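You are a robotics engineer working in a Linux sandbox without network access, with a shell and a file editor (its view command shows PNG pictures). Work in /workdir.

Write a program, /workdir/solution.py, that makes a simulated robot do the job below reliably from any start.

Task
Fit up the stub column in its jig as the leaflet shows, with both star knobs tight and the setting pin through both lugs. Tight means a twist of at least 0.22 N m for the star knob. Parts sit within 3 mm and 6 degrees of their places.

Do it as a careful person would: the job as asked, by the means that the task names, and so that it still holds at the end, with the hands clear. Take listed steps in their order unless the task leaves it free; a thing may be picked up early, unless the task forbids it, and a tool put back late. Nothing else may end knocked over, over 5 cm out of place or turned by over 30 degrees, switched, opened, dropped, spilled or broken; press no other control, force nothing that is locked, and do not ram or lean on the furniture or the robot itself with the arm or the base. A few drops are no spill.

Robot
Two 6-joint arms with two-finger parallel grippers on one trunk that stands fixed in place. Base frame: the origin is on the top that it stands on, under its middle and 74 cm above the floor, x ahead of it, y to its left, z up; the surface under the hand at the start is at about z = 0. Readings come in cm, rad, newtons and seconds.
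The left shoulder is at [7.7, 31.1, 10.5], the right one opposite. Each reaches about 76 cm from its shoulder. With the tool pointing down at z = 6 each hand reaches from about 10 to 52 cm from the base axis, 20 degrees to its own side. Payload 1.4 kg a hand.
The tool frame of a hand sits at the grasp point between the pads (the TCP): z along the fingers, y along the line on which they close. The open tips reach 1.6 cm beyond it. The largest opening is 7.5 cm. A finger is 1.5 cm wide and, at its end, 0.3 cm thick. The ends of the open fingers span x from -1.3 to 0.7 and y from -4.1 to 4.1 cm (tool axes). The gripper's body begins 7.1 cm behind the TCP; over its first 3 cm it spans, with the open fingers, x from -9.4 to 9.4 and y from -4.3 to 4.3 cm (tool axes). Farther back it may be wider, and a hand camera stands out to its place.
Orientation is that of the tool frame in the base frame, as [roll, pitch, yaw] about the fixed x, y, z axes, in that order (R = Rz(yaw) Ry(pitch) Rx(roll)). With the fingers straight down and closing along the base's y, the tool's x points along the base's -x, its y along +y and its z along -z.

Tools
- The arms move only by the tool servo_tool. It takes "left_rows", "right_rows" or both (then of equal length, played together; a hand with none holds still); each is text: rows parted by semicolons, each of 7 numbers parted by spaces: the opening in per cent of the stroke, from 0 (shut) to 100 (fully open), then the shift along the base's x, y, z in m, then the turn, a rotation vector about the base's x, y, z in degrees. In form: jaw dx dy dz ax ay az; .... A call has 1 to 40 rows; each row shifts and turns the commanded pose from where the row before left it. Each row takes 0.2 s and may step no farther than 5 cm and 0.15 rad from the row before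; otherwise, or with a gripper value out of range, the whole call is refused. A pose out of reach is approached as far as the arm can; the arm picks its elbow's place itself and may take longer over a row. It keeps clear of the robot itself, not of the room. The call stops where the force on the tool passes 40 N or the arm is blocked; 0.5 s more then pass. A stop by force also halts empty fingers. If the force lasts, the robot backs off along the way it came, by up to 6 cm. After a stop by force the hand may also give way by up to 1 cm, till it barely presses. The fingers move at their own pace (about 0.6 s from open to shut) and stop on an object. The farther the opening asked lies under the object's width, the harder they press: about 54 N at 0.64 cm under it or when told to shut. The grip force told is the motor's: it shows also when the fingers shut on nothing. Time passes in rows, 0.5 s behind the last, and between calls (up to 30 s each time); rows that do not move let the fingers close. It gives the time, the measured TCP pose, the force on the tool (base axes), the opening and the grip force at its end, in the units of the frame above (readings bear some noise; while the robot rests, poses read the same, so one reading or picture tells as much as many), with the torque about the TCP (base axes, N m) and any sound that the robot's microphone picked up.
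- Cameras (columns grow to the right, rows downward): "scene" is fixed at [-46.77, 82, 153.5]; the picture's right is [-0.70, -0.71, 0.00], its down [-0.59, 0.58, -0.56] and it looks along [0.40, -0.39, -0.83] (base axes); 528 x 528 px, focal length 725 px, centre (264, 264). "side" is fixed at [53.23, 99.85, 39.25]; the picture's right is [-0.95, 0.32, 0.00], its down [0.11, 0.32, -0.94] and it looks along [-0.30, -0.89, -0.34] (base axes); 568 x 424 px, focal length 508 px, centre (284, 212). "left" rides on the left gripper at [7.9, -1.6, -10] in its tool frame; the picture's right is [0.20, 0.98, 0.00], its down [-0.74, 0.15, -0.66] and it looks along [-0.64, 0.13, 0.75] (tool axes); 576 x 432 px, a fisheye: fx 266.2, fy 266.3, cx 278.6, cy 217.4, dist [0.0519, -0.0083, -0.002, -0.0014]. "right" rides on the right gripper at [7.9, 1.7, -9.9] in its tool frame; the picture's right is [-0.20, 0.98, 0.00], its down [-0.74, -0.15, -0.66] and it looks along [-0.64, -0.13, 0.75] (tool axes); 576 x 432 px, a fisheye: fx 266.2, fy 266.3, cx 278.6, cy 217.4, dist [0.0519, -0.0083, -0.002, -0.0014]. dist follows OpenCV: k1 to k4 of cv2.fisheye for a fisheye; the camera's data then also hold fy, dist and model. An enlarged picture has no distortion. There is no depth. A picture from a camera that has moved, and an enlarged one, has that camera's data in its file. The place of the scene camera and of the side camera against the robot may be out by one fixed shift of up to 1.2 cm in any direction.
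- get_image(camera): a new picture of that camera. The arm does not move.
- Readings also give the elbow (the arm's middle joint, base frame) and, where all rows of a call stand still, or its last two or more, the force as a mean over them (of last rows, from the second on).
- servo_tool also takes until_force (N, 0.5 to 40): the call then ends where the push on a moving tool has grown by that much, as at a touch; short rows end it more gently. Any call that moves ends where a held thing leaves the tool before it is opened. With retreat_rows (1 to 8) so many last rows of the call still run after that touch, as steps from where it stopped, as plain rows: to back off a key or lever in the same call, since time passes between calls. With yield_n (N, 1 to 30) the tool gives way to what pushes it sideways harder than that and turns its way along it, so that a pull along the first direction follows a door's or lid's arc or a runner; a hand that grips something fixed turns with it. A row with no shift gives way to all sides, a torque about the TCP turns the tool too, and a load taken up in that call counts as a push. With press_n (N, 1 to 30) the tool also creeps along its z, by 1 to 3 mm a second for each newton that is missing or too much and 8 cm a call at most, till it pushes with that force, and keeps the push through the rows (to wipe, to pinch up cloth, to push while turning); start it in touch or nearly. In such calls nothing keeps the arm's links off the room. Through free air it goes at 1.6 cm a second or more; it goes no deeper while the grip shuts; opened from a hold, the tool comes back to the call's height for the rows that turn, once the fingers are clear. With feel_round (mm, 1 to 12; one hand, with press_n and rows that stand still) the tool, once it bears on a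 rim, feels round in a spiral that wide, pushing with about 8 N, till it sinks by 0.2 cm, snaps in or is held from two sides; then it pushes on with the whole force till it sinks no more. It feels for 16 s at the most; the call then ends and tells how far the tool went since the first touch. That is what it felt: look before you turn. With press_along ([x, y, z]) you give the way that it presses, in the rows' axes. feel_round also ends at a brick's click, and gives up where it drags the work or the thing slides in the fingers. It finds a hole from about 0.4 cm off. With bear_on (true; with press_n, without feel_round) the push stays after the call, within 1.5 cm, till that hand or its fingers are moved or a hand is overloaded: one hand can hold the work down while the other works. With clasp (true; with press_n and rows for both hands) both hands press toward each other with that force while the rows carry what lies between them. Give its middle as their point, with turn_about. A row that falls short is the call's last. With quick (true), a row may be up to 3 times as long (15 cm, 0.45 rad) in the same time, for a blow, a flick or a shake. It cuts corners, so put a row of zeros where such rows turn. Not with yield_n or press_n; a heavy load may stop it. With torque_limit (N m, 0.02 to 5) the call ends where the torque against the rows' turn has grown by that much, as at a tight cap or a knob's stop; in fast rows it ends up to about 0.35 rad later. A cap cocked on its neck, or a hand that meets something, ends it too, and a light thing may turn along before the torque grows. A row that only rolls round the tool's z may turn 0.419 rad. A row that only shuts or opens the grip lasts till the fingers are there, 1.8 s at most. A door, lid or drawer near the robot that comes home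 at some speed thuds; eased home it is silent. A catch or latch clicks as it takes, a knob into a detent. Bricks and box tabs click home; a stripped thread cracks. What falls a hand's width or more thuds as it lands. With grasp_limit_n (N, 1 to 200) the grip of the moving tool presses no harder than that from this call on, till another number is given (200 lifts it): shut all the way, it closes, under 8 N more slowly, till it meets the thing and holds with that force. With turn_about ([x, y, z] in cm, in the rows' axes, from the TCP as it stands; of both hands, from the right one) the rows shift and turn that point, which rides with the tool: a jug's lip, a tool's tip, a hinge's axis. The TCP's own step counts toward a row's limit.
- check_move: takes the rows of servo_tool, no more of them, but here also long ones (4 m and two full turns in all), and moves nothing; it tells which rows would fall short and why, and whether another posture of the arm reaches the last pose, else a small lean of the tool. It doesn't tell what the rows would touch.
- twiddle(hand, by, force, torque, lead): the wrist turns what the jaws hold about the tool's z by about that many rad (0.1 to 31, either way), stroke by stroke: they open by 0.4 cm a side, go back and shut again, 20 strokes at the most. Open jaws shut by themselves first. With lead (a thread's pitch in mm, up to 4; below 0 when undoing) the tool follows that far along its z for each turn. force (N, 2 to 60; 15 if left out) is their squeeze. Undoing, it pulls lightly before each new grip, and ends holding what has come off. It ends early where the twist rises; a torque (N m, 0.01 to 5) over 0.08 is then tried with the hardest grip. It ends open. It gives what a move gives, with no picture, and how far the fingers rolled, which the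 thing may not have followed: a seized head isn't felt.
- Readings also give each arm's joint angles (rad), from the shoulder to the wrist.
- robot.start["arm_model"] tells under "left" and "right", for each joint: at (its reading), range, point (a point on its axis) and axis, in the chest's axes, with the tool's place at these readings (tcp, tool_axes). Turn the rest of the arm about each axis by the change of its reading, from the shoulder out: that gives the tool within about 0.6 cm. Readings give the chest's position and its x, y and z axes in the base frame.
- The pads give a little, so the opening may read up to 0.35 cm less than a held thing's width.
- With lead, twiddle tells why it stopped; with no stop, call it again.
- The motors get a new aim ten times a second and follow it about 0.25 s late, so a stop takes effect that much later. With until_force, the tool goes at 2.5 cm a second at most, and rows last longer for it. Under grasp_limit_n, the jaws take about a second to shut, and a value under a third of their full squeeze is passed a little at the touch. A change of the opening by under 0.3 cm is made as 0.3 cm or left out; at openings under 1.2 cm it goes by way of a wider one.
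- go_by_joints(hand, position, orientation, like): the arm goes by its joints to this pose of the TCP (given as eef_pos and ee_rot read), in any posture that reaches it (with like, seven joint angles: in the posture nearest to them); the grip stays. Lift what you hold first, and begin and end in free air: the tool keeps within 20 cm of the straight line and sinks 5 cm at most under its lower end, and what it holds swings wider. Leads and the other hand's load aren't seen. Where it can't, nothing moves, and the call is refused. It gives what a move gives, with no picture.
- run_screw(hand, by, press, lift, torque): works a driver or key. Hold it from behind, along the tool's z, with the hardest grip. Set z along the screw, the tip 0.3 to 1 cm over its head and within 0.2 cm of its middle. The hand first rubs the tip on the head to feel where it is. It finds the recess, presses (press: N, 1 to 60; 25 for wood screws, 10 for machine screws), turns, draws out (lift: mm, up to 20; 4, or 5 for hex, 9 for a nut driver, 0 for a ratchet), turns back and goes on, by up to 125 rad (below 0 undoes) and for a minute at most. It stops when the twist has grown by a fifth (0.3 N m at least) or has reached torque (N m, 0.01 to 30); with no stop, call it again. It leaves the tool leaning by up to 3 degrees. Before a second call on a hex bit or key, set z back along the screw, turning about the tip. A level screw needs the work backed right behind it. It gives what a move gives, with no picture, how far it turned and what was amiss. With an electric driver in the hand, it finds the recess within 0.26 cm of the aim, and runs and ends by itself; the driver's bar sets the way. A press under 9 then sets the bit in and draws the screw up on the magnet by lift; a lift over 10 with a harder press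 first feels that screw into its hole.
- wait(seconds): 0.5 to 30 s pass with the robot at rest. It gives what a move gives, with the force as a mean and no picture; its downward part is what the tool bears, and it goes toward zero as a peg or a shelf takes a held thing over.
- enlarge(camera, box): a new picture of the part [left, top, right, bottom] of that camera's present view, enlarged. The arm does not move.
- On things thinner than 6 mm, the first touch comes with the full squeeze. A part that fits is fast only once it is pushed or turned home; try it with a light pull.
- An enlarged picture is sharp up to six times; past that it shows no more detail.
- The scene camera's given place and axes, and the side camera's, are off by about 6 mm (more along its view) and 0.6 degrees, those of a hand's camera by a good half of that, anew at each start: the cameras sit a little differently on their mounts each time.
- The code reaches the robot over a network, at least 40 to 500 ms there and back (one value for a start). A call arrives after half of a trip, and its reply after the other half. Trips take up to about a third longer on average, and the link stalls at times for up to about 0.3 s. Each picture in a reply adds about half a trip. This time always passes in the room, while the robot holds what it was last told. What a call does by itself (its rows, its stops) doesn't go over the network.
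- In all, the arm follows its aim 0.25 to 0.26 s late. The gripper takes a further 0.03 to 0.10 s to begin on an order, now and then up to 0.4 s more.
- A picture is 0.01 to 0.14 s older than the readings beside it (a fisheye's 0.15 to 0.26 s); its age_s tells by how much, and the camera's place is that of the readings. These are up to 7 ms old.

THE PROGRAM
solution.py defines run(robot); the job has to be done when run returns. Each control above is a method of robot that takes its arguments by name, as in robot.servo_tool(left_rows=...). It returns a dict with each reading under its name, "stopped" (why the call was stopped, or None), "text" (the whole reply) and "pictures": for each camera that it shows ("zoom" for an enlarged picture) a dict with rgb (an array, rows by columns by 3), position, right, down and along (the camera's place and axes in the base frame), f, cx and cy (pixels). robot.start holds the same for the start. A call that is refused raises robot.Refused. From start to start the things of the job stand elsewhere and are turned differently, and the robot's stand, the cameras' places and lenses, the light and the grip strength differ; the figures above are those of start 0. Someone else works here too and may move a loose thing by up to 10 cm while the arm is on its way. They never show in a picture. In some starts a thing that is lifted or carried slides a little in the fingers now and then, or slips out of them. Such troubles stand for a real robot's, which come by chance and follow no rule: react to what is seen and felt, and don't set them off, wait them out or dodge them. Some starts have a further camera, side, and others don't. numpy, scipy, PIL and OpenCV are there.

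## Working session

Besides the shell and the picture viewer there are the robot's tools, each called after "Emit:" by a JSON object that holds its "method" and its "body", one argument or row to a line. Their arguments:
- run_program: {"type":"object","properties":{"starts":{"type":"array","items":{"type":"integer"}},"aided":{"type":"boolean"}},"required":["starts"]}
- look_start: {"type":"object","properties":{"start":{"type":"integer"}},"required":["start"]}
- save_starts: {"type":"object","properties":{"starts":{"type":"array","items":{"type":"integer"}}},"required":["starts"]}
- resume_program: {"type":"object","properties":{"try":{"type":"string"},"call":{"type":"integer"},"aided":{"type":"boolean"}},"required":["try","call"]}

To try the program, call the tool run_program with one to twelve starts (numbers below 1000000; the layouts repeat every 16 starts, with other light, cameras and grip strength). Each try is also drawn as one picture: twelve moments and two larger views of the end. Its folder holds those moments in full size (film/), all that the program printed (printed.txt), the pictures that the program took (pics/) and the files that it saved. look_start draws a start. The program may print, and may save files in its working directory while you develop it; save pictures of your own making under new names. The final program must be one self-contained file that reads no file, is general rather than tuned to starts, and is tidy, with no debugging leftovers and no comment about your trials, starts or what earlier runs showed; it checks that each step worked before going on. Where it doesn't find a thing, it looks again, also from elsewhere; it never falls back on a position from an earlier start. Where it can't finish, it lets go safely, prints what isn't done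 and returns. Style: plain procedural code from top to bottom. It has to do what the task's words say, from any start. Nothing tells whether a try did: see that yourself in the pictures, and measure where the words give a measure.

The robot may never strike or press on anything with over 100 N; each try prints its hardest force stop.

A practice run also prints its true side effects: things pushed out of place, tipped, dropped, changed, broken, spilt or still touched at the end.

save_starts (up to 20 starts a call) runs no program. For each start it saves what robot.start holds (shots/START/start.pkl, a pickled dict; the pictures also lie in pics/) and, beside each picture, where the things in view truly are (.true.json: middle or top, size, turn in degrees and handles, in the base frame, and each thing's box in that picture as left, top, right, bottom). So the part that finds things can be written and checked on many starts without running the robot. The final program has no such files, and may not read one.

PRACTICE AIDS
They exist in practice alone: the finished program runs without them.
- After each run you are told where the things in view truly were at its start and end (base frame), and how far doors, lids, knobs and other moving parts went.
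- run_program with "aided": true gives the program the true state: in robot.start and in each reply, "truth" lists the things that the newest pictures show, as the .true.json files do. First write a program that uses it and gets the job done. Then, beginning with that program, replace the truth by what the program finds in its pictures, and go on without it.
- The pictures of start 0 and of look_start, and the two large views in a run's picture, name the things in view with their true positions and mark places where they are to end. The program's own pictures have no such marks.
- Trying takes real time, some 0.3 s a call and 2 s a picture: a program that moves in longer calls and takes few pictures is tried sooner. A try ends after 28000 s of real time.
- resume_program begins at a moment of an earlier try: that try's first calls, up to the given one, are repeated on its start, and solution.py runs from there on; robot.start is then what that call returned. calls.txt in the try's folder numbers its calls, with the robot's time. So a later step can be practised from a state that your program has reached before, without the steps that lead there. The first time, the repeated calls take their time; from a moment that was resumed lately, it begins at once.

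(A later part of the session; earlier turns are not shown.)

```bash
cd /workdir; sed -n 780,1110p dev/handle.py
```

```text
            raise Trouble(f'the {name} is not seen on its stud')
        settle(cell, hand, placed(things, name) @ g['tool'], 0.15)
    raise Trouble(f'the {name} does not come tight')


def screw_down(cell, name, goal):
    """Tightens a knob that sits on its thread, with the hand that does it best."""
    holds = holds_of(GRIPS['knob'])
    ways = ways_at(cell, name, dict(goal, strokes=(180, 120, 60)), holds)
    for k in 2 * sorted(ways, key=lambda k: ways[k]['cost'])[:2]:
        note('SCREW', name, holds[k][0], holds[k][1]['lean'], ways[k]['stroke'], ways[k]['cost'])
        try:
            run_down(cell, name, goal, *holds[k], ways[k])
            return
        except Trouble as trouble:
            note('TROUBLE', trouble)
            back_off(cell, holds[k][0])
            attach(cell['things'], name, 'jig')
    raise Trouble(f'the {name} is not tight')


# ---------------------------------------------------------------- the pin

ENTERED = -1.9
LUGS = ('lug 1', 'lug 2')
ASKEW = {'pin': doubt(0.5, 0.06, 0.06, 0, 1.5, 1.5), **{lug: doubt(0.04, 0.04, 0.05, 7, 0.5, 1) for lug in LUGS}}
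PINCHES = [grip('lug', (0, 0, 3.55 + toe(a)), 0, a, 0.6, 0.9, abs(a - 20) / 30) for a in (-15, 0, 15, 30, 42, 52, 60, 68)]
PUSHES = [grip('pin', (-5.6, side * (0.7 * sine(a) - 0.3), -1.7), 90 * side, a, 0, 0, abs(a - 20) / 30)
          for a in (-15, 0, 15, 30, 42, 52, 60, 68) for side in BOTH]


def thread_pin(cell, name, plan):
    """Leads the pin through the near lug and just into the far one; farther on, a lifted lug could lock on it.
    Its tip goes on only while it is seen before the hole. In the hole it is kept rather low, and steered only gently."""
    things, hand, tip = cell['things'], plan['hand'], (4.5, 0, 0)

    def state():
        """The pin's twist from its place, the near hole's middle, and how far beyond and beside that the tip is."""
        off = off_goal(cell, name, plan)
        hole = min((apply(inverse(goal_of(cell, plan)) @ placed(things, lug), (0, 0, 2.6)) for lug in LUGS), key=lambda point: point[0])
        error = apply(from_twist(off), tip) - hole
        note('  pin', off * (1, 1, 1, 57.3, 57.3, 57.3), error)
        return off, hole, error[0], np.linalg.norm(error[1:])

    line_up(cell, name, plan, shift(-7.3, *state()[1][1:]), 0.15, tip)
    for _ in range(16):
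        off, hole, depth, astray = state()
        if depth > 0.05 and astray < 0.3:
            break
        step = 0.3 if astray < 0.2 or depth < -0.95 else min(-0.6 - depth, 0)
        settle(cell, hand, holding_at(cell, name, plan, shift(off[0] + step, *hole[1:])), 0.1, apply(things[name]['at'], tip), 4)
        look_at_place(cell, name, plan)
    else:
        raise Trouble('the pin does not find the hole')
    for reach in np.linspace(off[0], ENTERED, 9)[1:]:
        aim = np.r_[reach, hole[1:] - 0.1 * plan['to']['alike'][2, 1:3], 0, 0, 0]
        limit = np.array([9, 0.06, 0.06, 0.007, 0.007, 0.007])
        glide(cell, hand, holding_at(cell, name, plan, from_twist(off + np.clip(aim - off, -limit, limit))), 0.3)
        look_at_place(cell, name, plan)
        off, hole, depth, astray = state()
        if reach - off[0] > 0.55 or np.linalg.norm(off[1:3] - hole[1:]) > 0.45:
            glide(cell, hand, pose(-(depth + 1.2) * goal_of(cell, plan)[:3, 0]) @ tool_now(cell, hand), 0.3)
            raise Trouble('the pin does not go straight through the lugs')


def touch(cell, name, place, grips, alikes):
    """Brings the handier hand's fingers to a thing in the column, by one of these grips."""
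    holds = holds_of(grips)
    ways = ways_at(cell, name, place, holds, alikes)
    if not ways:
        raise Trouble(f'no hand gets to the {name}')
    k = min(ways, key=lambda k: ways[k]['cost'])
    note('TOUCH', name, holds[k][0], holds[k][1]['lean'], ways[k]['cost'])
    reach_for(cell, name, *holds[k], ways[k], ASKEW, place)
    return *holds[k], ways[k]


def right_lug(cell, name):
    """Stands a leaning lug up between the fingers, without gripping it."""
    place = GOALS['lug'][int(cell['things'][name]['at'][1, 3] > 0)]
    hand, g, way = touch(cell, name, place, PINCHES, ALIKE['lug'])
    open_to(cell, hand, 0.9)
    open_to(cell, hand, g['opening'])
    put(cell['things'], name, 'head', place['at'])
    glide(cell, hand, tool_now(cell, hand) @ way['exit'], 0.7)


def push_pin(cell):
    """Slides the pin toward the middle with the side of the shut fingers. The strokes are short and rising,
    as the lugs lock on a pin whose end is pressed down."""
    things, pin = cell['things'], cell['things']['pin']
    middle = GOALS['pin'][0]['at'] @ turn('z', 180 * (pin['at'][1, 3] > 0))
    short, slack = abs(pin['at'][1, 3]), 0.9
    hand, g, way = touch(cell, 'pin', station('head', middle @ shift(-short), endwise=1), PUSHES, [np.eye(4)])

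    def fingers(x, z):
        return placed(things, 'head') @ middle @ shift(x, 0, z) @ g['tool']

    for _ in range(5):
        step = min(short, 0.8)
        glide(cell, hand, fingers(step - short + slack, 1.1), 0.45)
        note('  finger', to_twist(inverse(placed(things, 'head') @ middle) @ tool_now(cell, hand) @ inverse(g['tool'])))
        glide(cell, hand, fingers(-short - 0.2, 1.1), 0.45)
        put(things, 'pin', 'head', middle @ shift(0.8 * step - short))
        look(cell, hand, 'pin', corners_of(things, 'pin'), ASKEW)
        gain = short + apply(inverse(middle), pin['at'][:3, 3])[0]
        short, slack = short - gain, min(slack + 0.7 * np.clip(step - gain, -0.3, 0.3), 1.15)
        note('  push', step, gain, short, slack, leans_of(things))
        put(things, 'pin', 'head', middle @ shift(-short))
        if short < 0.12 or max(leans_of(things).values()) > 3.5:
            break
        glide(cell, hand, fingers(-short, 0), 0.45)
        settle(cell, hand, fingers(-short, 0), 0.2, tries=3)
    glide(cell, hand, tool_now(cell, hand) @ way['exit'], 0.7)


def leans_of(things):
    return {lug: abs(np.degrees(things[lug]['at'][1, 2])) for lug in LUGS}


def upset(cell):
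    """Tells whether a lug or the pin has come out of its place. If so, it is found again and its step is no longer done;
    a pin that is still held, or still in a lug, is laid aside."""
    things = cell['things']

    def stays(name):
        return any(inspect(cell, name, {name: ASKEW.get(name, UNSEATED)}) > 0.4 for _ in range(3))

    lost = {name: corners_of(things, name).mean(0) for name in (*LUGS, 'pin') if name in cell['done'] and not stays(name)}
    note('UPSET', lost)
    if not lost:
        return False
    for name in (*lost, 'pin'):
        cell['done'].pop(name, None)
    if not stays('head'):
        del cell['done']['head']
        raise Trouble('the head has come off its tabs')
    for name in lost:
        del things[name]
    for name in lost:
        hunt(cell, name, lost[name])
    if things['pin']['parent'] == 'head':
        pick(cell, 'pin', next_move(cell, 'pin', GOALS['pin'][0], None, False))
    if things['pin']['parent'] in SIDE:
        set_aside(cell, 'pin')
        seek(cell, 'pin', [dict(things['pin'])])
    return True


def true_up(cell):
    """Sees to it that both lugs stand upright and that the pin is in the middle; tells whether all three are still in the column."""
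    things = cell['things']
    for attempt in range(14):
        found = inspect(cell, 'pin', ASKEW)
        leans = leans_of(things)
        note('TRUE', found, leans, things['pin']['at'][:3, 3])
        if (found < 0.45 or attempt % 4 == 3) and upset(cell):
            return False
        if found < 0.45:
            continue
        try:
            if max(leans.values()) > 3.5:
                right_lug(cell, max(leans, key=leans.get))
            elif abs(things['pin']['at'][1, 3]) > 0.16:
                push_pin(cell)
            else:
                return True
        except Trouble as trouble:
            note('TROUBLE', trouble)
            for hand in SIDE:
                glide(cell, hand, shift(z=2.5) @ tool_now(cell, hand) @ shift(z=-2.5))
    raise Trouble('the pin is not seen in the middle of two upright lugs')


# ---------------------------------------------------------------- the job

def back_off(cell, hand):
    """Opens a hand and draws it up and back."""
    open_to(cell, hand, cell[hand]['jaw'] or cell['now'][hand + '_grip_width'] + 1.5)
    glide(cell, hand, shift(z=2.5) @ tool_now(cell, hand) @ shift(z=-2.5))


def set_aside(cell, name):
    """Takes whatever is in the fingers to the bare bench, within good reach, lowers it till it is borne and lets it go."""
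    things, hand = cell['things'], cell['things'][name]['parent']
    tool, foot = tool_now(cell, hand), cell[hand]['foot'][:2]
    spots = bare_spots(cell, name, 7, foot + 42 * unit(tool[:2, 3] - foot))
    with contextlib.suppress(Trouble):
        hover(cell, hand, [flat(*spot, 13, yaw) @ pose(rotation=tool[:3, :3]) for spot in spots for yaw in (0, -20, 20, -40, 40)] + [tool])
    lower(cell, hand, 30)
    kind, M = kind_of(name), placed(things, name)
    put(things, name, None, lying_at(cell, kind, shift(z=-skin(kind, M)[:, 2].min()) @ M), False)
    back_off(cell, hand)


def fetch(cell, name, plan):
    """Takes a far thing by its top, however it is turned, sets it down nearer and finds it again."""
    things, hand = cell['things'], plan['hand']
    note('FETCH', name, hand, plan['grip']['lean'], plan['cost'], apply(plan['grip']['tool'], (0, 0, 1.6)))
    reach_for(cell, name, hand, plan['grip'], plan['from'])
    if open_to(cell, hand, 0) < 4.5:
        raise Trouble(f'the {name} was not gripped')
    note('  fetched', cell['now'][hand + '_grip_width'])
    things[name]['grip'] = plan['grip']
    attach(things, name, hand)
    rise(cell, hand, 4, 10)
    note('  fetched', cell['now'][hand + '_grip_width'], tool_now(cell, hand)[:3, 3])
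    set_aside(cell, name)
    hunt(cell, name, corners_of(things, name).mean(0))


def recover(cell, name, plan, source):
    """Gets the hands clear after a mishap, and finds the thing again unless it is still well in the fingers."""
    things, failure = cell['things'], (name, plan['hand'], plan['grip']['lean'])
    cell['failures'].append(failure)
    holder, places = things[name]['parent'], [source]
    if holder not in SIDE:
        places = [dict(things[name])]
    elif cell['now'][holder + '_grip_width'] < 0.25:
        put(things, name, None, placed(things, name), False)
    elif 'place' in plan and np.linalg.norm(off_goal(cell, name, plan)[:3]) < 8:
        glide(cell, holder, lifted(kind_of(name), plan['place'], goal_of(cell, plan), 0.5) @ inverse(things[name]['at']), 0.7)
    for hand in SIDE:
        if hand != things[name]['parent'] and np.linalg.norm(tool_now(cell, hand)[:3, 3] - placed(things, name)[:3, 3]) < 16:
            back_off(cell, hand)
    if things[name]['parent'] in SIDE and (not still_held(cell, name) or cell['failures'].count(failure) % 3 == 0):
        set_aside(cell, name)
        places = [dict(things[name])]
    if things[name]['parent'] not in SIDE:
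        seek(cell, name, places)


def deliver(cell, name, plan):
    """Carries a held thing to the planned station and leaves it there."""
    place = plan['place']
    carry(cell, name, plan)
    cell['plan'] = plan, name
    checkpoint(cell, 'carried ' + name)
    if place['parent'] is None:
        stand(cell, name, plan)
    elif 'strokes' in place:
        start_thread(cell, name, plan)
    elif name == 'pin':
        thread_pin(cell, name, plan)
    elif not any(seat(cell, name, plan, attempt) for attempt in range(len(OFF_POST))):
        raise Trouble(f'the {name} did not go into its place')
    let_go(cell, name, plan, shift(ENTERED * (name == 'pin'), 0, 0.95 * ('strokes' in place)))
    note('DONE', name, 't', cell['now']['time'])


def bring(cell, name, goal, stops):
    """Gets a thing to its goal from wherever it is, and begins afresh after a mishap.
    Gives False where the mishap has undone an earlier step."""
    source, misses = dict(cell['things'][name]), 0
    for _ in range(16):
        plan, misses = next_move(cell, name, goal, stops, misses == 3), misses % 3
        if cell['things'][name]['parent'] not in SIDE:
            source = dict(cell['things'][name])
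        try:
            if 'drag' in plan:
                drag(cell, name, plan)
            elif 'fetch' in plan:
                fetch(cell, name, plan)
            elif cell['things'][name]['parent'] not in SIDE:
                misses += 1
                pick(cell, name, plan)
                misses = 0
            if 'place' in plan:
                deliver(cell, name, plan)
            elif cell['things'][name]['parent'] in SIDE:
                hand_over(cell, name, goal)
            if plan.get('place') is goal:
                return True
        except Trouble as trouble:
            if name not in cell['things']:
                raise
            note('TROUBLE', trouble, cell['now']['stopped'], cell['now']['text'][-300:] if cell['now']['stopped'] else '')
            cell['plan'] = plan, name, source
            checkpoint(cell, f"trouble {len(cell['failures'])}")
            recover(cell, name, plan, source)
            if name == 'pin' and upset(cell):
                return False
    raise Trouble(f'the {name} could not be brought to its place')


def steps_left(cell):
    """The kinds of part that are not all fitted, in the leaflet's order, each with its empty places."""
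    left = {kind: [goal for k, goal in enumerate(goals) if (kind, k) not in cell['done'].values()] for kind, goals in GOALS.items()}
    return {kind: goals for kind, goals in left.items() if goals}


def fit_up(cell):
    """Does the leaflet's steps in their order; among like parts, the hardest place comes first."""
    for _ in range(24):
        kind, goals = next(iter(steps_left(cell).items()))
        if kind == 'post':
            seek(cell, 'post', [dict(cell['things']['post'])])
        if kind == 'pin' and upset(cell):
            continue
        names = [name for name in cell['things'] if kind_of(name) == kind and name not in cell['done']]
        costs = [{name: choose(cell, name, goal).get('cost', np.inf) for name in names} for goal in goals]
        k = int(np.argmax([min(cost.values()) for cost in costs]))
        goal, costs = goals.pop(k), costs[k]
        stops = goals if kind == 'gusset' else []
        if min(costs.values()) > 9:
            costs = {name: choose(cell, name, goal, stops).get('cost', np.inf) for name in names}
        name = min(costs, key=costs.get)
        if not bring(cell, name, goal, stops):
            continue
        if kind == 'knob':
            screw_down(cell, name, goal)
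        cell['done'][name] = kind, [g is goal for g in GOALS[kind]].index(True)
        checkpoint(cell, name)
        if kind == 'pin' and true_up(cell):
            return
    raise Trouble('parts keep coming out of their places')


def run(robot):
    cell = new_cell(robot)
    try:
        survey(cell)
        fit_up(cell)
        print('The column is fitted up, with both knobs tight and the pin through both lugs.')
    except (Trouble, ValueError, KeyError) as trouble:
        print(f"Stopped, as {trouble}. Not done: {', '.join(steps_left(cell) or ['centring the pin'])}.")
        for name in [name for name, thing in cell['things'].items() if thing['parent'] in SIDE]:
            set_aside(cell, name)
    for hand in SIDE:
        with contextlib.suppress(Trouble):
            park(cell, hand)
```

```bash
cd /workdir; sed -n 160,245p runs/046_start419/log.txt | cut -c1-190; cat dev/S
```

```text
   moved pin [ 0.02 -0.06 -0.16  0.05  1.93 -0.72]
  lined 0.29 2.12 [-7.23 -0.07 -0.11  0.08  1.97 -0.78]
  pin [-7.23 -0.07 -0.11  0.08  1.97 -0.78] [-1.15 -0.14 -0.25]
look 37 head jigg=0.68/260 head=0.64/25 pinn=0.67/113 hand [ 0.    0.04 -0.02  0.05 -0.01  0.01]
   moved head [ 0.    0.    0.    0.09 -0.04 -0.11]
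   moved pin [-0.03  0.07  0.17 -0.02 -2.01  0.87]
  pin [-6.98  0.13  0.08  0.09 -2.28  0.97] [-0.89  0.2   0.26]
   held up 0.77 [ 0.17 -0.12  0.35  0.    0.04  0.03]
look 38 head jigg=0.64/259 head=0.52/26 pinn=0.67/107 hand [ 0.05 -0.02 -0.02 -0.04  0.02 -0.07]
   moved head [-0.06 -0.01  0.    0.01  0.09  0.81]
   moved pin [ 0.02 -0.02 -0.05  0.01  0.58 -0.26]
  pin [-6.83 -0.14 -0.18 -0.38 -1.68 -0.24] [-0.73 -0.12 -0.12]
AGAIN pin pin 0.54 0.66 14.37 24.55
look 39 head jigg=0.68/263 head=0.63/38 pinn=0.66/95 hand [-0.22  0.03  0.02  0.03 -0.06  0.13]
   moved head [ 0.05  0.02 -0.   -0.08 -0.09 -0.62]
   moved pin [ 0.08 -0.17 -0.4  -0.41  4.6  -2.  ]
SLID pin [-0.11 -0.    0.08  1.25  4.47  1.4 ]
  pin [-6.58 -0.28 -0.22 -0.44  5.95 -1.56] [-0.51 -0.42 -0.67]
look 40 head jigg=0.67/266 head=0.72/27 pinn=0.62/110 hand [ 0.1   0.02  0.03 -0.09 -0.    0.04]
   moved head [-0.02 -0.01 -0.    0.   -0.05  0.25]
   moved pin [-0.02  0.06  0.12  0.08 -1.43  0.72]
  pin [-6.59  0.11  0.01 -0.09 -2.35  0.7 ] [-0.52  0.16  0.18]
AGAIN pin pin 0.62 0.7 22.44 33.55
look 41 head jigg=0.67/264 head=0.62/37 pinn=0.70/112 hand [-0.14  0.03 -0.03 -0.    0.06  0.14]
   moved head [ 0.01 -0.    0.   -0.01 -0.05  0.09]
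   moved pin [-0.13  0.1   0.23 -0.13 -2.39  1.15]
SLID pin [ 0.12  0.01 -0.14 -0.97 -3.81 -1.61]
  pin [-6.84 -0.01  0.26 -0.07 -1.91  1.25] [-0.76  0.11  0.38]
look 42 head jigg=0.68/256 head=0.63/35 pinn=0.72/104 hand [ 0.03 -0.01  0.05  0.12  0.04 -0.1 ]
   moved head [-0.01 -0.01  0.   -0.06  0.08 -0.15]
   moved pin [-0.   -0.03 -0.08  0.06  1.01 -0.43]
  pin [-6.82  0.2   0.    0.3   0.89 -0.56] [-0.74  0.17 -0.1 ]
look 43 head jigg=0.69/263 head=0.58/42 pinn=0.66/102 hand [ 0.21 -0.07 -0.01 -0.05  0.02 -0.19]
   moved head [-0.    0.02 -0.    0.14 -0.02  0.31]
   moved pin [ 0.    0.02  0.05 -0.06 -0.65  0.25]
  pin [-6.56 -0.2  -0.   -0.64 -1.3  -0.06] [-0.46 -0.2   0.07]
AGAIN pin pin 0.61 0.62 22.67 24.37
look 44 head jigg=0.66/253 head=0.59/39 pinn=0.61/110 hand [-0.09  0.02 -0.03 -0.01 -0.01  0.16]
   moved head [ 0.01 -0.01  0.   -0.06 -0.08 -0.42]
   moved pin [-0.01  0.02  0.12 -0.   -1.49  0.19]
  pin [-6.8   0.01  0.34 -0.1  -0.81  0.7 ] [-0.71  0.09  0.37]
AGAIN pin pin 0.59 0.68 20.35 27.59
look 45 head jigg=0.66/255 head=0.51/23 pinn=0.68/99 hand [-0.14  0.01  0.02  0.06 -0.01  0.19]
   moved head [-0.01 -0.   -0.    0.01  0.13  0.12]
   moved pin [ 0.15 -0.17 -0.47  0.74  5.16 -1.83]
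SLID pin [-0.13 -0.03  0.16  0.36  4.02  1.95]
  pin [-6.88 -0.22 -0.56  0.84  5.05 -1.67] [-0.83 -0.34 -1.  ]
look 46 head jigg=0.67/262 head=0.62/35 pinn=0.64/108 hand [ 0.21 -0.03 -0.01 -0.09 -0.02 -0.27]
   moved head [ 0.   -0.   -0.   -0.04 -0.09  0.03]
   moved pin [-0.01  0.04  0.08  0.05 -1.02  0.53]
  pin [-6.72 -0.03  0.1  -0.43 -1.89  0.3 ] [-0.64  0.01  0.23]
AGAIN pin pin 0.61 0.69 21.38 30.39
look 47 head jigg=0.67/262 head=0.63/36 pinn=0.69/104 hand [-0.2   0.1  -0.05 -0.07  0.    0.21]
   moved head [-0.   -0.01  0.   -0.03  0.    0.25]
   moved pin [-0.12  0.08  0.18  0.26 -1.69  0.83]
SLID pin [ 0.11  0.01 -0.12 -0.98 -2.72 -0.94]
  pin [-6.98  0.03  0.05  0.28 -1.05  0.92] [-0.9   0.11  0.11]
look 48 head jigg=0.68/260 head=0.57/40 pinn=0.70/105 hand [-0.04 -0.01  0.03  0.13 -0.   -0.1 ]
   moved head [ 0.    0.01 -0.    0.04 -0.03 -0.28]
   moved pin [-0.   -0.   -0.    0.03  0.05 -0.06]
  pin [-6.74 -0.04  0.1  -0.12  0.13  0.12] [-0.65 -0.02  0.05]
   held up 0.75 [ 0.23  0.13 -0.55 -0.01 -0.   -0.  ]
look 49 head jigg=0.70/262 head=0.58/34 pinn=0.76/107 hand [ 0.12 -0.03 -0.02 -0.02 -0.07 -0.07]
   moved head [-0.    0.    0.   -0.01  0.07  0.1 ]
   moved pin [-0.    0.01 -0.    0.04  0.04  0.1 ]
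  pin [-6.4   0.25  0.2   0.34  0.02 -0.02] [-0.32  0.26  0.18]
look 50 head jigg=0.69/266 head=0.62/48 pinn=0.71/102 hand [ 0.13 -0.04  0.03 -0.02  0.08 -0.11]
   moved head [ 0.   -0.   -0.   -0.02 -0.07 -0.08]
   moved pin [ 0.01 -0.   -0.01 -0.03  0.05 -0.03]
  pin [-6.52 -0.05  0.19 -0.07  0.22 -0.  ] [-0.43 -0.03  0.14]
AGAIN pin pin 0.53 0.6 14.47 20.53
look 51 head jigg=0.68/265 head=0.59/28 pinn=0.60/105 hand [-0.09  0.03  0.   -0.11 -0.02  0.03]
   moved head [ 0.01  0.01  0.    0.03  0.06 -0.05]
   moved pin [ 0.18 -0.24 -0.49  0.88  5.32 -2.72]
SLID pin [-0.17 -0.04  0.21  0.69  5.5   2.72]
  pin [-6.2  -0.5  -0.66  0.73  5.54 -2.68] [-0.14 -0.69 -1.13]
AGAIN pin pin 0.62 0.77 24.97 43.69
look 52 head jigg=0.68/259 head=0.62/53 pinn=0.77/119 hand [ 0.06  0.01 -0.02  0.01  0.02  0.07]
   moved head [-0.02 -0.01 -0.   -0.24 -0.01 -0.24]
   moved pin [-0.27  0.24  0.48 -0.09 -5.25  2.79]
SLID pin [ 0.21  0.02 -0.23 -1.38 -5.32 -2.26]
TROUBLE the pin does not find the hole
look 53 head jigg=0.68/299 head=0.56/15 pinn=0.48/19 hand [-0.02 -0.06 -0.01 -0.06 -0.06 -0.1 ]
   moved head [ 0.03  0.01 -0.    0.24 -0.09  0.23]
   moved pin [ 0.01  0.01  0.02  0.01 -0.08  0.05]
   slide 0.25 0.42 2.02 35.17
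#!/usr/bin/env python
# S run:k run:wk ... (run sticks) -> /tmp/a.png ; tiles 432 px, 4 a row
import sys,glob,cv2,numpy as np
d=sorted(glob.glob('/workdir/runs/*'))[-1]; ims=[]
for k in sys.argv[1:]:
    if ':' in k: r,k=k.split(':'); d=sorted(glob.glob('/workdir/runs/*start'+r) or glob.glob('/workdir/runs/'+r+'*'))[-1]
    fs=sorted(glob.glob(d+'/snaps/*.jpg')); n=int(k.lstrip('w')); im=cv2.imread(fs[n-1 if n>0 else n])
    im=im[:,:576] if k[0]=='w' else im[:,-576:]
    ims.append(cv2.resize(cv2.dilate(im,np.ones((1,1))),(460,460),interpolation=cv2.INTER_AREA))
while len(ims)>3 and len(ims)%3: ims.append(0*ims[0])
im=np.vstack([np.hstack(ims[i:i+3]) for i in range(0,len(ims),3)])
cv2.imwrite('/tmp/a.png',(255*(im/255.)**0.75).astype(np.uint8))
```

```bash
cd /workdir; sed -n 571,760p runs/046_start419/log.txt | cut -c1-170 | grep -v "moved"
```

```text
TROUBLE the pin does not find the hole
look 127 head jigg=0.69/304 head=0.61/13 pinn=0.52/18 hand [ 0.   -0.01  0.01  0.05 -0.12 -0.01]
   slide 0.25 0.69 33.44 26.96
   slide 0.55 0.23 -21.0 26.96
   slide 0.85 0.18 -26.93 26.96
   slide 1.15 0.14 -35.04 26.96
   slide 1.45 0.22 -24.62 26.96
   slide 1.75 0.13 -32.98 26.96
   slide 2.05 0.13 -27.7 26.96
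   slide 2.35 0.21 -17.31 26.96
   slide 2.65 0.19 -19.52 26.96
   slide 2.95 0.1 -31.61 26.96
   slide 3.25 0.07 -31.78 26.96
look 128 pin pinn=0.69/116 hand [0. 0. 0. 0. 0. 0.]
   swings [ 0.02  0.01 -0.07]
look 129 jig jigg=0.71/195 pinn=0.49/19 hand [-0.33  0.06  0.21 -0.04 -0.61  0.19]
look 130 lug 1 jigg=0.72/161 lug1=0.71/318 pinn=0.60/15 hand [ 0.03  0.03 -0.03 -0.08  0.05  0.02]
look 131 jig jigg=0.79/68 hand [-0.24 -0.04 -0.06  0.22 -0.34  0.19]
AGAIN lug 2 lug 2 0.38 0.79 -5.59 97.94
look 132 lug 2 jigg=0.79/59 lug2=0.79/249 hand [-0.01 -0.03 -0.    0.02 -0.06 -0.04]
UPSET {}
look 133 head jigg=0.68/295 head=0.17/4 pinn=0.28/18 hand [-0.24  0.03  0.14 -0.17 -0.53  0.49]
   slide 0.25 0.17 -26.6 8.64
   slide 0.55 0.25 -17.63 8.64
   slide 0.85 0.24 -18.31 8.64
   slide 1.15 0.13 -34.86 8.64
   slide 1.45 0.13 -41.1 8.64
   slide 1.75 0.09 -33.68 8.64
   slide 2.05 0.15 -25.53 8.64
   slide 2.35 0.17 -21.49 8.64
   slide 2.65 0.14 -23.76 8.64
   slide 2.95 0.14 -24.24 8.64
   slide 3.25 0.16 -21.19 8.64
AGAIN pin pin 0.47 0.49 8.64 8.77
look 134 pin pinn=0.47/118 hand [0. 0. 0. 0. 0. 0.]
== checkpoint carried pin call 2220 time 3435.5 MB 242
  pin [-9.07  0.13  0.1  -0.15  1.76  0.55] [-2.97  0.19 -0.05]
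AGAIN pin pin 0.47 0.46 7.86 6.08
look 135 head jigg=0.67/264 head=0.54/30 pinn=0.47/107 hand [-0.04  0.01 -0.03 -0.01  0.02  0.15]
  lined 0.21 0.89 [-7.38 -0.21 -0.06  0.13 -0.88  0.08]
AGAIN pin pin 0.45 0.53 5.66 14.06
look 136 head jigg=0.69/257 head=0.59/30 pinn=0.53/107 hand [-0.07  0.03  0.01 -0.04  0.05  0.1 ]
SLID pin [-0.2  -0.02  0.06  1.4  10.87  2.88]
  lined 1.71 10.79 [-7.4  -0.27 -0.8   0.54 10.02 -3.96]
TROUBLE something holds the pin up None 
== checkpoint trouble 1 call 2235 time 3455.1 MB 242
look 137 jig jigg=0.75/180 hand [-0.16 -0.05 -0.03 -0.14 -0.49  0.  ]
look 138 lug 1 jigg=0.74/148 lug1=0.73/313 hand [-0.02 -0.01 -0.    0.02 -0.05  0.01]
look 139 jig jigg=0.68/271 hand [-0.23 -0.02  0.   -0.37 -0.92 -0.17]
AGAIN lug 2 lug 2 0.32 0.69 -33.03 118.74
look 140 lug 2 jigg=0.67/232 lug2=0.69/407 hand [ 0.01  0.03 -0.03 -0.09 -0.03 -0.02]
UPSET {}
MEET right 4.66 458 45 [ 0.67 -0.26  2.36  0.18  0.45  1.45] [-0.64 -0.22  2.23  0.34 -0.46 -0.41]
   slide 0.25 0.28 -14.76 26.86
   slide 0.55 0.18 -29.84 26.86
   slide 0.85 0.18 -30.48 26.86
   slide 1.15 0.13 -39.18 26.86
   slide 1.45 0.1 -48.18 26.86
   slide 1.75 0.09 -51.87 26.86
   slide 2.05 0.07 -55.22 26.86
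   slide 2.35 0.11 -44.34 26.86
   slide 2.65 0.05 -44.11 26.86
   slide 2.95 0.1 -33.92 26.86
   slide 3.25 0.07 -34.7 26.86
AGAIN pin pin 0.61 0.83 26.86 54.5
look 141 pin pinn=0.83/128 hand [0. 0. 0. 0. 0. 0.]
SLID pin [ 0.09 -0.01 -0.1  -3.22 -4.83 -2.47]
look 142 pin rigt=0.43/307 pinn=0.79/183 hand [-0.39 -0.03 -0.26  1.44  0.32  1.08]
  miss 2.42 1.99
look 143 pin rigt=0.44/319 pinn=0.77/169 hand [-0.14 -0.03  0.01  0.21  0.03 -0.25]
  miss 0.31 0.6
look 144 pin rigt=0.45/333 pinn=0.74/170 hand [ 0.01  0.01 -0.01 -0.14  0.02 -0.05]
  miss 0.11 0.47
  miss 6.49 0.47
look 145 pin rigt=0.54/178 pinn=0.80/170 hand [ 0.2   0.05 -0.17  0.01 -0.08  0.47]
  miss 0.3 0.65
look 146 pin rigt=0.46/205 pinn=0.81/184 hand [ 0.    0.04  0.05  0.15 -0.01 -0.06]
  miss 0.11 0.15
  shut 1.15
look 147 pin rigt=0.60/215 pinn=0.80/134 hand [ 0.04 -0.15 -0.03 -0.06  0.19  0.17]
  gripped [ 0.08 -0.01  0.01  0.72 -0.36  0.4 ]
   slide 0.25 0.49 11.63 41.84
   slide 0.55 0.13 -33.38 41.84
   slide 0.85 0.14 -37.06 41.84
   slide 1.15 0.2 -28.34 41.84
   slide 1.45 0.08 -50.98 41.84
   slide 1.75 0.08 -57.68 41.84
   slide 2.05 0.06 -62.83 41.84
   slide 2.35 0.04 -70.07 41.84
   slide 2.65 0.04 -57.52 41.84
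   slide 2.95 0.02 -53.38 41.84
   slide 3.25 0.03 -51.26 41.84
look 148 pin pinn=0.76/117 hand [0. 0. 0. 0. 0. 0.]
look 149 head jigg=0.65/268 head=0.60/66 pinn=0.44/17 hand [-0.16 -0.08  0.03  0.05 -0.99 -0.36]
   slide 0.25 0.7 36.09 31.36
   slide 0.55 0.2 -25.59 31.36
   slide 0.85 0.13 -36.14 31.36
   slide 1.15 0.09 -45.88 31.36
   slide 1.45 0.11 -50.07 31.36
   slide 1.75 0.09 -53.45 31.36
   slide 2.05 0.08 -56.54 31.36
   slide 2.35 0.08 -56.78 31.36
   slide 2.65 0.08 -50.93 31.36
   slide 2.95 0.08 -46.41 31.36
   slide 3.25 0.06 -42.32 31.36
look 150 pin pinn=0.70/122 hand [0. 0. 0. 0. 0. 0.]
== checkpoint carried pin call 2309 time 3584.6 MB 242
  pin [-9.11 -0.11  1.11 -0.35  0.74 -0.77] [-3.02 -0.17  1.05]
look 151 head jigg=0.70/221 head=0.63/260 pinn=0.75/112 hand [-0.   -0.03 -0.04  0.04  0.2   0.08]
  lined 0.13 0.88 [-7.34 -0.02 -0.08  0.13  0.51  0.7 ]
  pin [-7.34 -0.02 -0.08  0.13  0.51  0.7 ] [-1.23  0.02 -0.11]
look 152 head jigg=0.72/218 head=0.64/261 pinn=0.68/124 hand [-0.   -0.04  0.02  0.02 -0.01 -0.11]
  pin [-7.11  0.06 -0.18  0.4  -0.07 -0.39] [-1.01  0.01 -0.17]
look 153 head jigg=0.73/206 head=0.68/226 pinn=0.66/126 hand [ 0.01  0.06 -0.    0.02 -0.01  0.36]
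  pin [-6.76  0.03  0.13 -0.33 -0.15  0.54] [-0.64  0.06  0.15]
look 154 head jigg=0.74/209 head=0.68/240 pinn=0.69/124 hand [-0.01 -0.02  0.01 -0.03  0.07 -0.3 ]
  pin [-6.54 -0.07 -0.18  0.35  0.14 -0.27] [-0.44 -0.1  -0.19]
look 155 head jigg=0.73/203 head=0.71/234 pinn=0.75/111 hand [ 0.    0.04 -0.04  0.02 -0.02  0.14]
  pin [-6.66  0.13  0.02 -0.3  -0.33 -0.36] [-0.56  0.09  0.04]
look 156 head jigg=0.73/205 head=0.66/230 pinn=0.70/122 hand [ 0.    0.02  0.01 -0.02 -0.02  0.09]
  pin [-6.28  0.    0.09  0.03  0.08  0.58] [-0.18  0.04  0.09]
look 157 head jigg=0.73/201 head=0.70/236 pinn=0.73/121 hand [-0.02 -0.1   0.02 -0.02  0.03 -0.22]
  pin [-6.05 -0.09 -0.03 -0.05 -0.31 -0.35] [ 0.07 -0.13 -0.01]
look 158 head jigg=0.72/191 head=0.70/235 pinn=0.71/120 hand [-0.    0.02  0.01  0.01  0.02  0.05]
  pin [-5.49 -0.16  0.04 -0.1  -0.12 -0.02] [ 0.6  -0.16  0.06]
look 159 head jigg=0.71/185 head=0.69/236 pinn=0.77/106 hand [-0.03  0.01 -0.01 -0.01 -0.08 -0.09]
  pin [-4.92 -0.14  0.04  0.01 -0.12 -0.01] [ 1.19 -0.15  0.05]
look 160 head jigg=0.73/178 head=0.66/221 pinn=0.79/106 hand [ 0.   -0.02  0.02  0.    0.04  0.05]
  pin [-4.4  -0.04  0.01 -0.07  0.02 -0.48] [ 1.71 -0.1   0.01]
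look 161 head jigg=0.75/164 head=0.66/223 pinn=0.78/101 hand [-0.01 -0.01 -0.01  0.01 -0.06  0.01]
  pin [-4.06 -0.06  0.05 -0.3  -0.29  0.02] [ 2.03 -0.07  0.08]
look 162 head jigg=0.77/155 head=0.62/217 pinn=0.75/101 hand [-0.02 -0.02  0.03 -0.04  0.03 -0.11]
  pin [-3.44 -0.04  0.08 -0.03 -0.48  0.01] [ 2.67 -0.04  0.12]
look 163 head jigg=0.75/137 head=0.67/213 pinn=0.70/98 hand [ 0.05  0.01 -0.02  0.05  0.09  0.14]
  pin [-2.85 -0.02  0.07  0.03 -0.65  0.23] [ 3.26 -0.02  0.13]
```

```bash
cd /workdir; dev/S 046_start419:39 40 45 w39 151 w151; grep -n "PICK pin" runs/04[3-6]*/log.txt | cut -c1-110; grep -n "'pin'" dev/plan.py dev/parts.py
```

```text
runs/043_start305/log.txt:1489:PICK pin right lean 45 cost 2.89 t 2546.4
runs/043_start307/log.txt:1551:PICK pin right lean 45 cost 3.72 t 2500.9
runs/043_start307/log.txt:1692:PICK pin right lean 32 cost 6.32 t 2646.0
runs/043_start308/log.txt:1181:PICK pin right lean 0 cost 5.07 t 2343.1
runs/043_start310/log.txt:1447:PICK pin right lean 0 cost 5.01 t 2962.1
runs/043_start311/log.txt:1517:PICK pin right lean 0 cost 5.01 t 2836.6
runs/043_start315/log.txt:1564:PICK pin right lean 32 cost 4.0 t 2584.0
runs/043_start315/log.txt:1616:PICK pin right lean 0 cost 6.4 t 2693.6
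runs/043_start317/log.txt:1405:PICK pin left lean 45 cost 2.32 t 2920.7
runs/043_start334/log.txt:1265:PICK pin right lean 45 cost 2.67 t 2310.4
runs/044_start400/log.txt:1203:PICK pin right lean 45 cost 3.26 t 2244.5
runs/044_start402/log.txt:1385:PICK pin left lean 45 cost 2.64 t 2396.6
runs/044_start404/log.txt:1208:PICK pin right lean 0 cost 5.07 t 2692.7
runs/044_start408/log.txt:1146:PICK pin right lean 45 cost 3.21 t 2156.3
runs/044_start409/log.txt:1150:PICK pin left lean 45 cost 3.27 t 2086.2
runs/044_start410/log.txt:1369:PICK pin right lean 45 cost 2.91 t 2820.8
runs/044_start412/log.txt:1396:PICK pin right lean 45 cost 3.12 t 2321.4
runs/044_start415/log.txt:1193:PICK pin left lean 45 cost 2.49 t 2173.0
runs/045_start417/log.txt:1625:PICK pin right lean 45 cost 2.86 t 2784.3
runs/045_start419/log.txt:1390:PICK pin right lean 32 cost 4.28 t 2572.9
runs/045_start419/log.txt:1653:PICK pin right lean 30 cost 10.24 t 2942.3
runs/045_start419/log.txt:1879:PICK pin right lean 0 cost 6.9 t 3258.2
runs/045_start419/log.txt:2078:PICK pin right lean 0 cost 23.27 t 3544.4
runs/045_start419/log.txt:2239:PICK pin right lean 42 cost 12.19 t 3793.8
runs/045_start419/log.txt:2276:PICK pin left lean 30 cost 11.4 t 3891.6
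runs/045_start421/log.txt:1170:PICK pin right lean 45 cost 2.87 t 2320.3
runs/045_start421/log.txt:1309:PICK pin left lean 0 cost 7.12 t 2542.2
runs/045_start421/log.txt:1442:PICK pin right lean 0 cost 5.82 t 2780.5
runs/045_start421/log.txt:1583:PICK pin left lean 45 cost 2.8 t 3009.9
runs/045_start421/log.txt:1701:PICK pin left lean 32 cost 2.77 t 3179.2
runs/045_start421/log.txt:1751:PICK pin left lean 56 cost 3.28 t 3485.4
runs/045_start421/log.txt:1859:PICK pin right lean 32 cost 3.57 t 3637.6
runs/045_start421/log.txt:1868:PICK pin right lean 56 cost 4.46 t 3668.0
runs/045_start421/log.txt:1878:PICK pin right lean -15 cost 6.0 t 3703.1
runs/045_start422/log.txt:1567:PICK pin right lean 0 cost 4.97 t 2616.8
runs/045_start423/log.txt:1612:PICK pin right lean 0 cost 4.99 t 2742.2
runs/045_start427/log.txt:1434:PICK pin left lean 32 cost 3.99 t 2638.0
runs/045_start429/log.txt:1397:PICK pin left lean 45 cost 2.3 t 3151.3
runs/045_start430/log.txt:1257:PICK pin right lean 45 cost 2.69 t 2553.9
runs/046_start419/log.txt:11:PICK pin right lean 32 cost 4.37 t 2604.5
dev/plan.py:46:    'pin': [grip('pin', (x, 0, -0.55), 0, a, 1.2, 0.5, abs(a - 45) / 20) for x, a in ((-3.6, 32), (-3.4, 45), (-3.3, 56))]
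dev/plan.py:47:    + [grip('pin', (-3.4, 0, -0.55), 180, a, 1.2, 0.5, 1.5) for a in (0, -15, -30)]
dev/plan.py:48:    + [grip('pin', (-3.2, 0, toe(a) - 0.37), 0, a, 1.2, 0.5, 6) for a in (30, 42)]
dev/plan.py:49:    + [grip('pin', (-3.3, 0, toe(a) - 0.37), 180, a, 1.2, 0.5, 6) for a in (0, -15, -30)]}
dev/plan.py:56:RESTING = {'sole': [np.eye(4)], 'head': [np.eye(4)], 'pin': [shift(z=0.627)],
dev/plan.py:78:ALIKE['pin'] = [turn('xz', (roll, a)) for a in (0, 180) for roll in (0, -15, 15, -30, 30, -45, 45, -60, 60)]
dev/plan.py:82:LIFT = {'sole': 3.2, 'head': 2.2, 'strap': 3.3, 'knob': 2.6, 'post': 2.4, 'gusset': 2.4, 'lug': 2.0, 'pin': 2.0}
dev/plan.py:99:         'pin': [station('head', flat(0, 0, 3.2, 90))]}
dev/plan.py:108:    if kind == 'pin' and place['parent'] == 'head':
dev/parts.py:73:    'pin': moved(lathe(0, 0, [(0.35, -4.5), (0.627, -3.6), (0.627, 3.6), (0.35, 4.5)], 24), turn('y', 90))}
dev/parts.py:101:    'lug': [block(0, 0, 4.4, 0.6, -0.6, 4.4)], 'pin': [block(0, 0, 9, 1.2, -0.6, 0.6)]}
```

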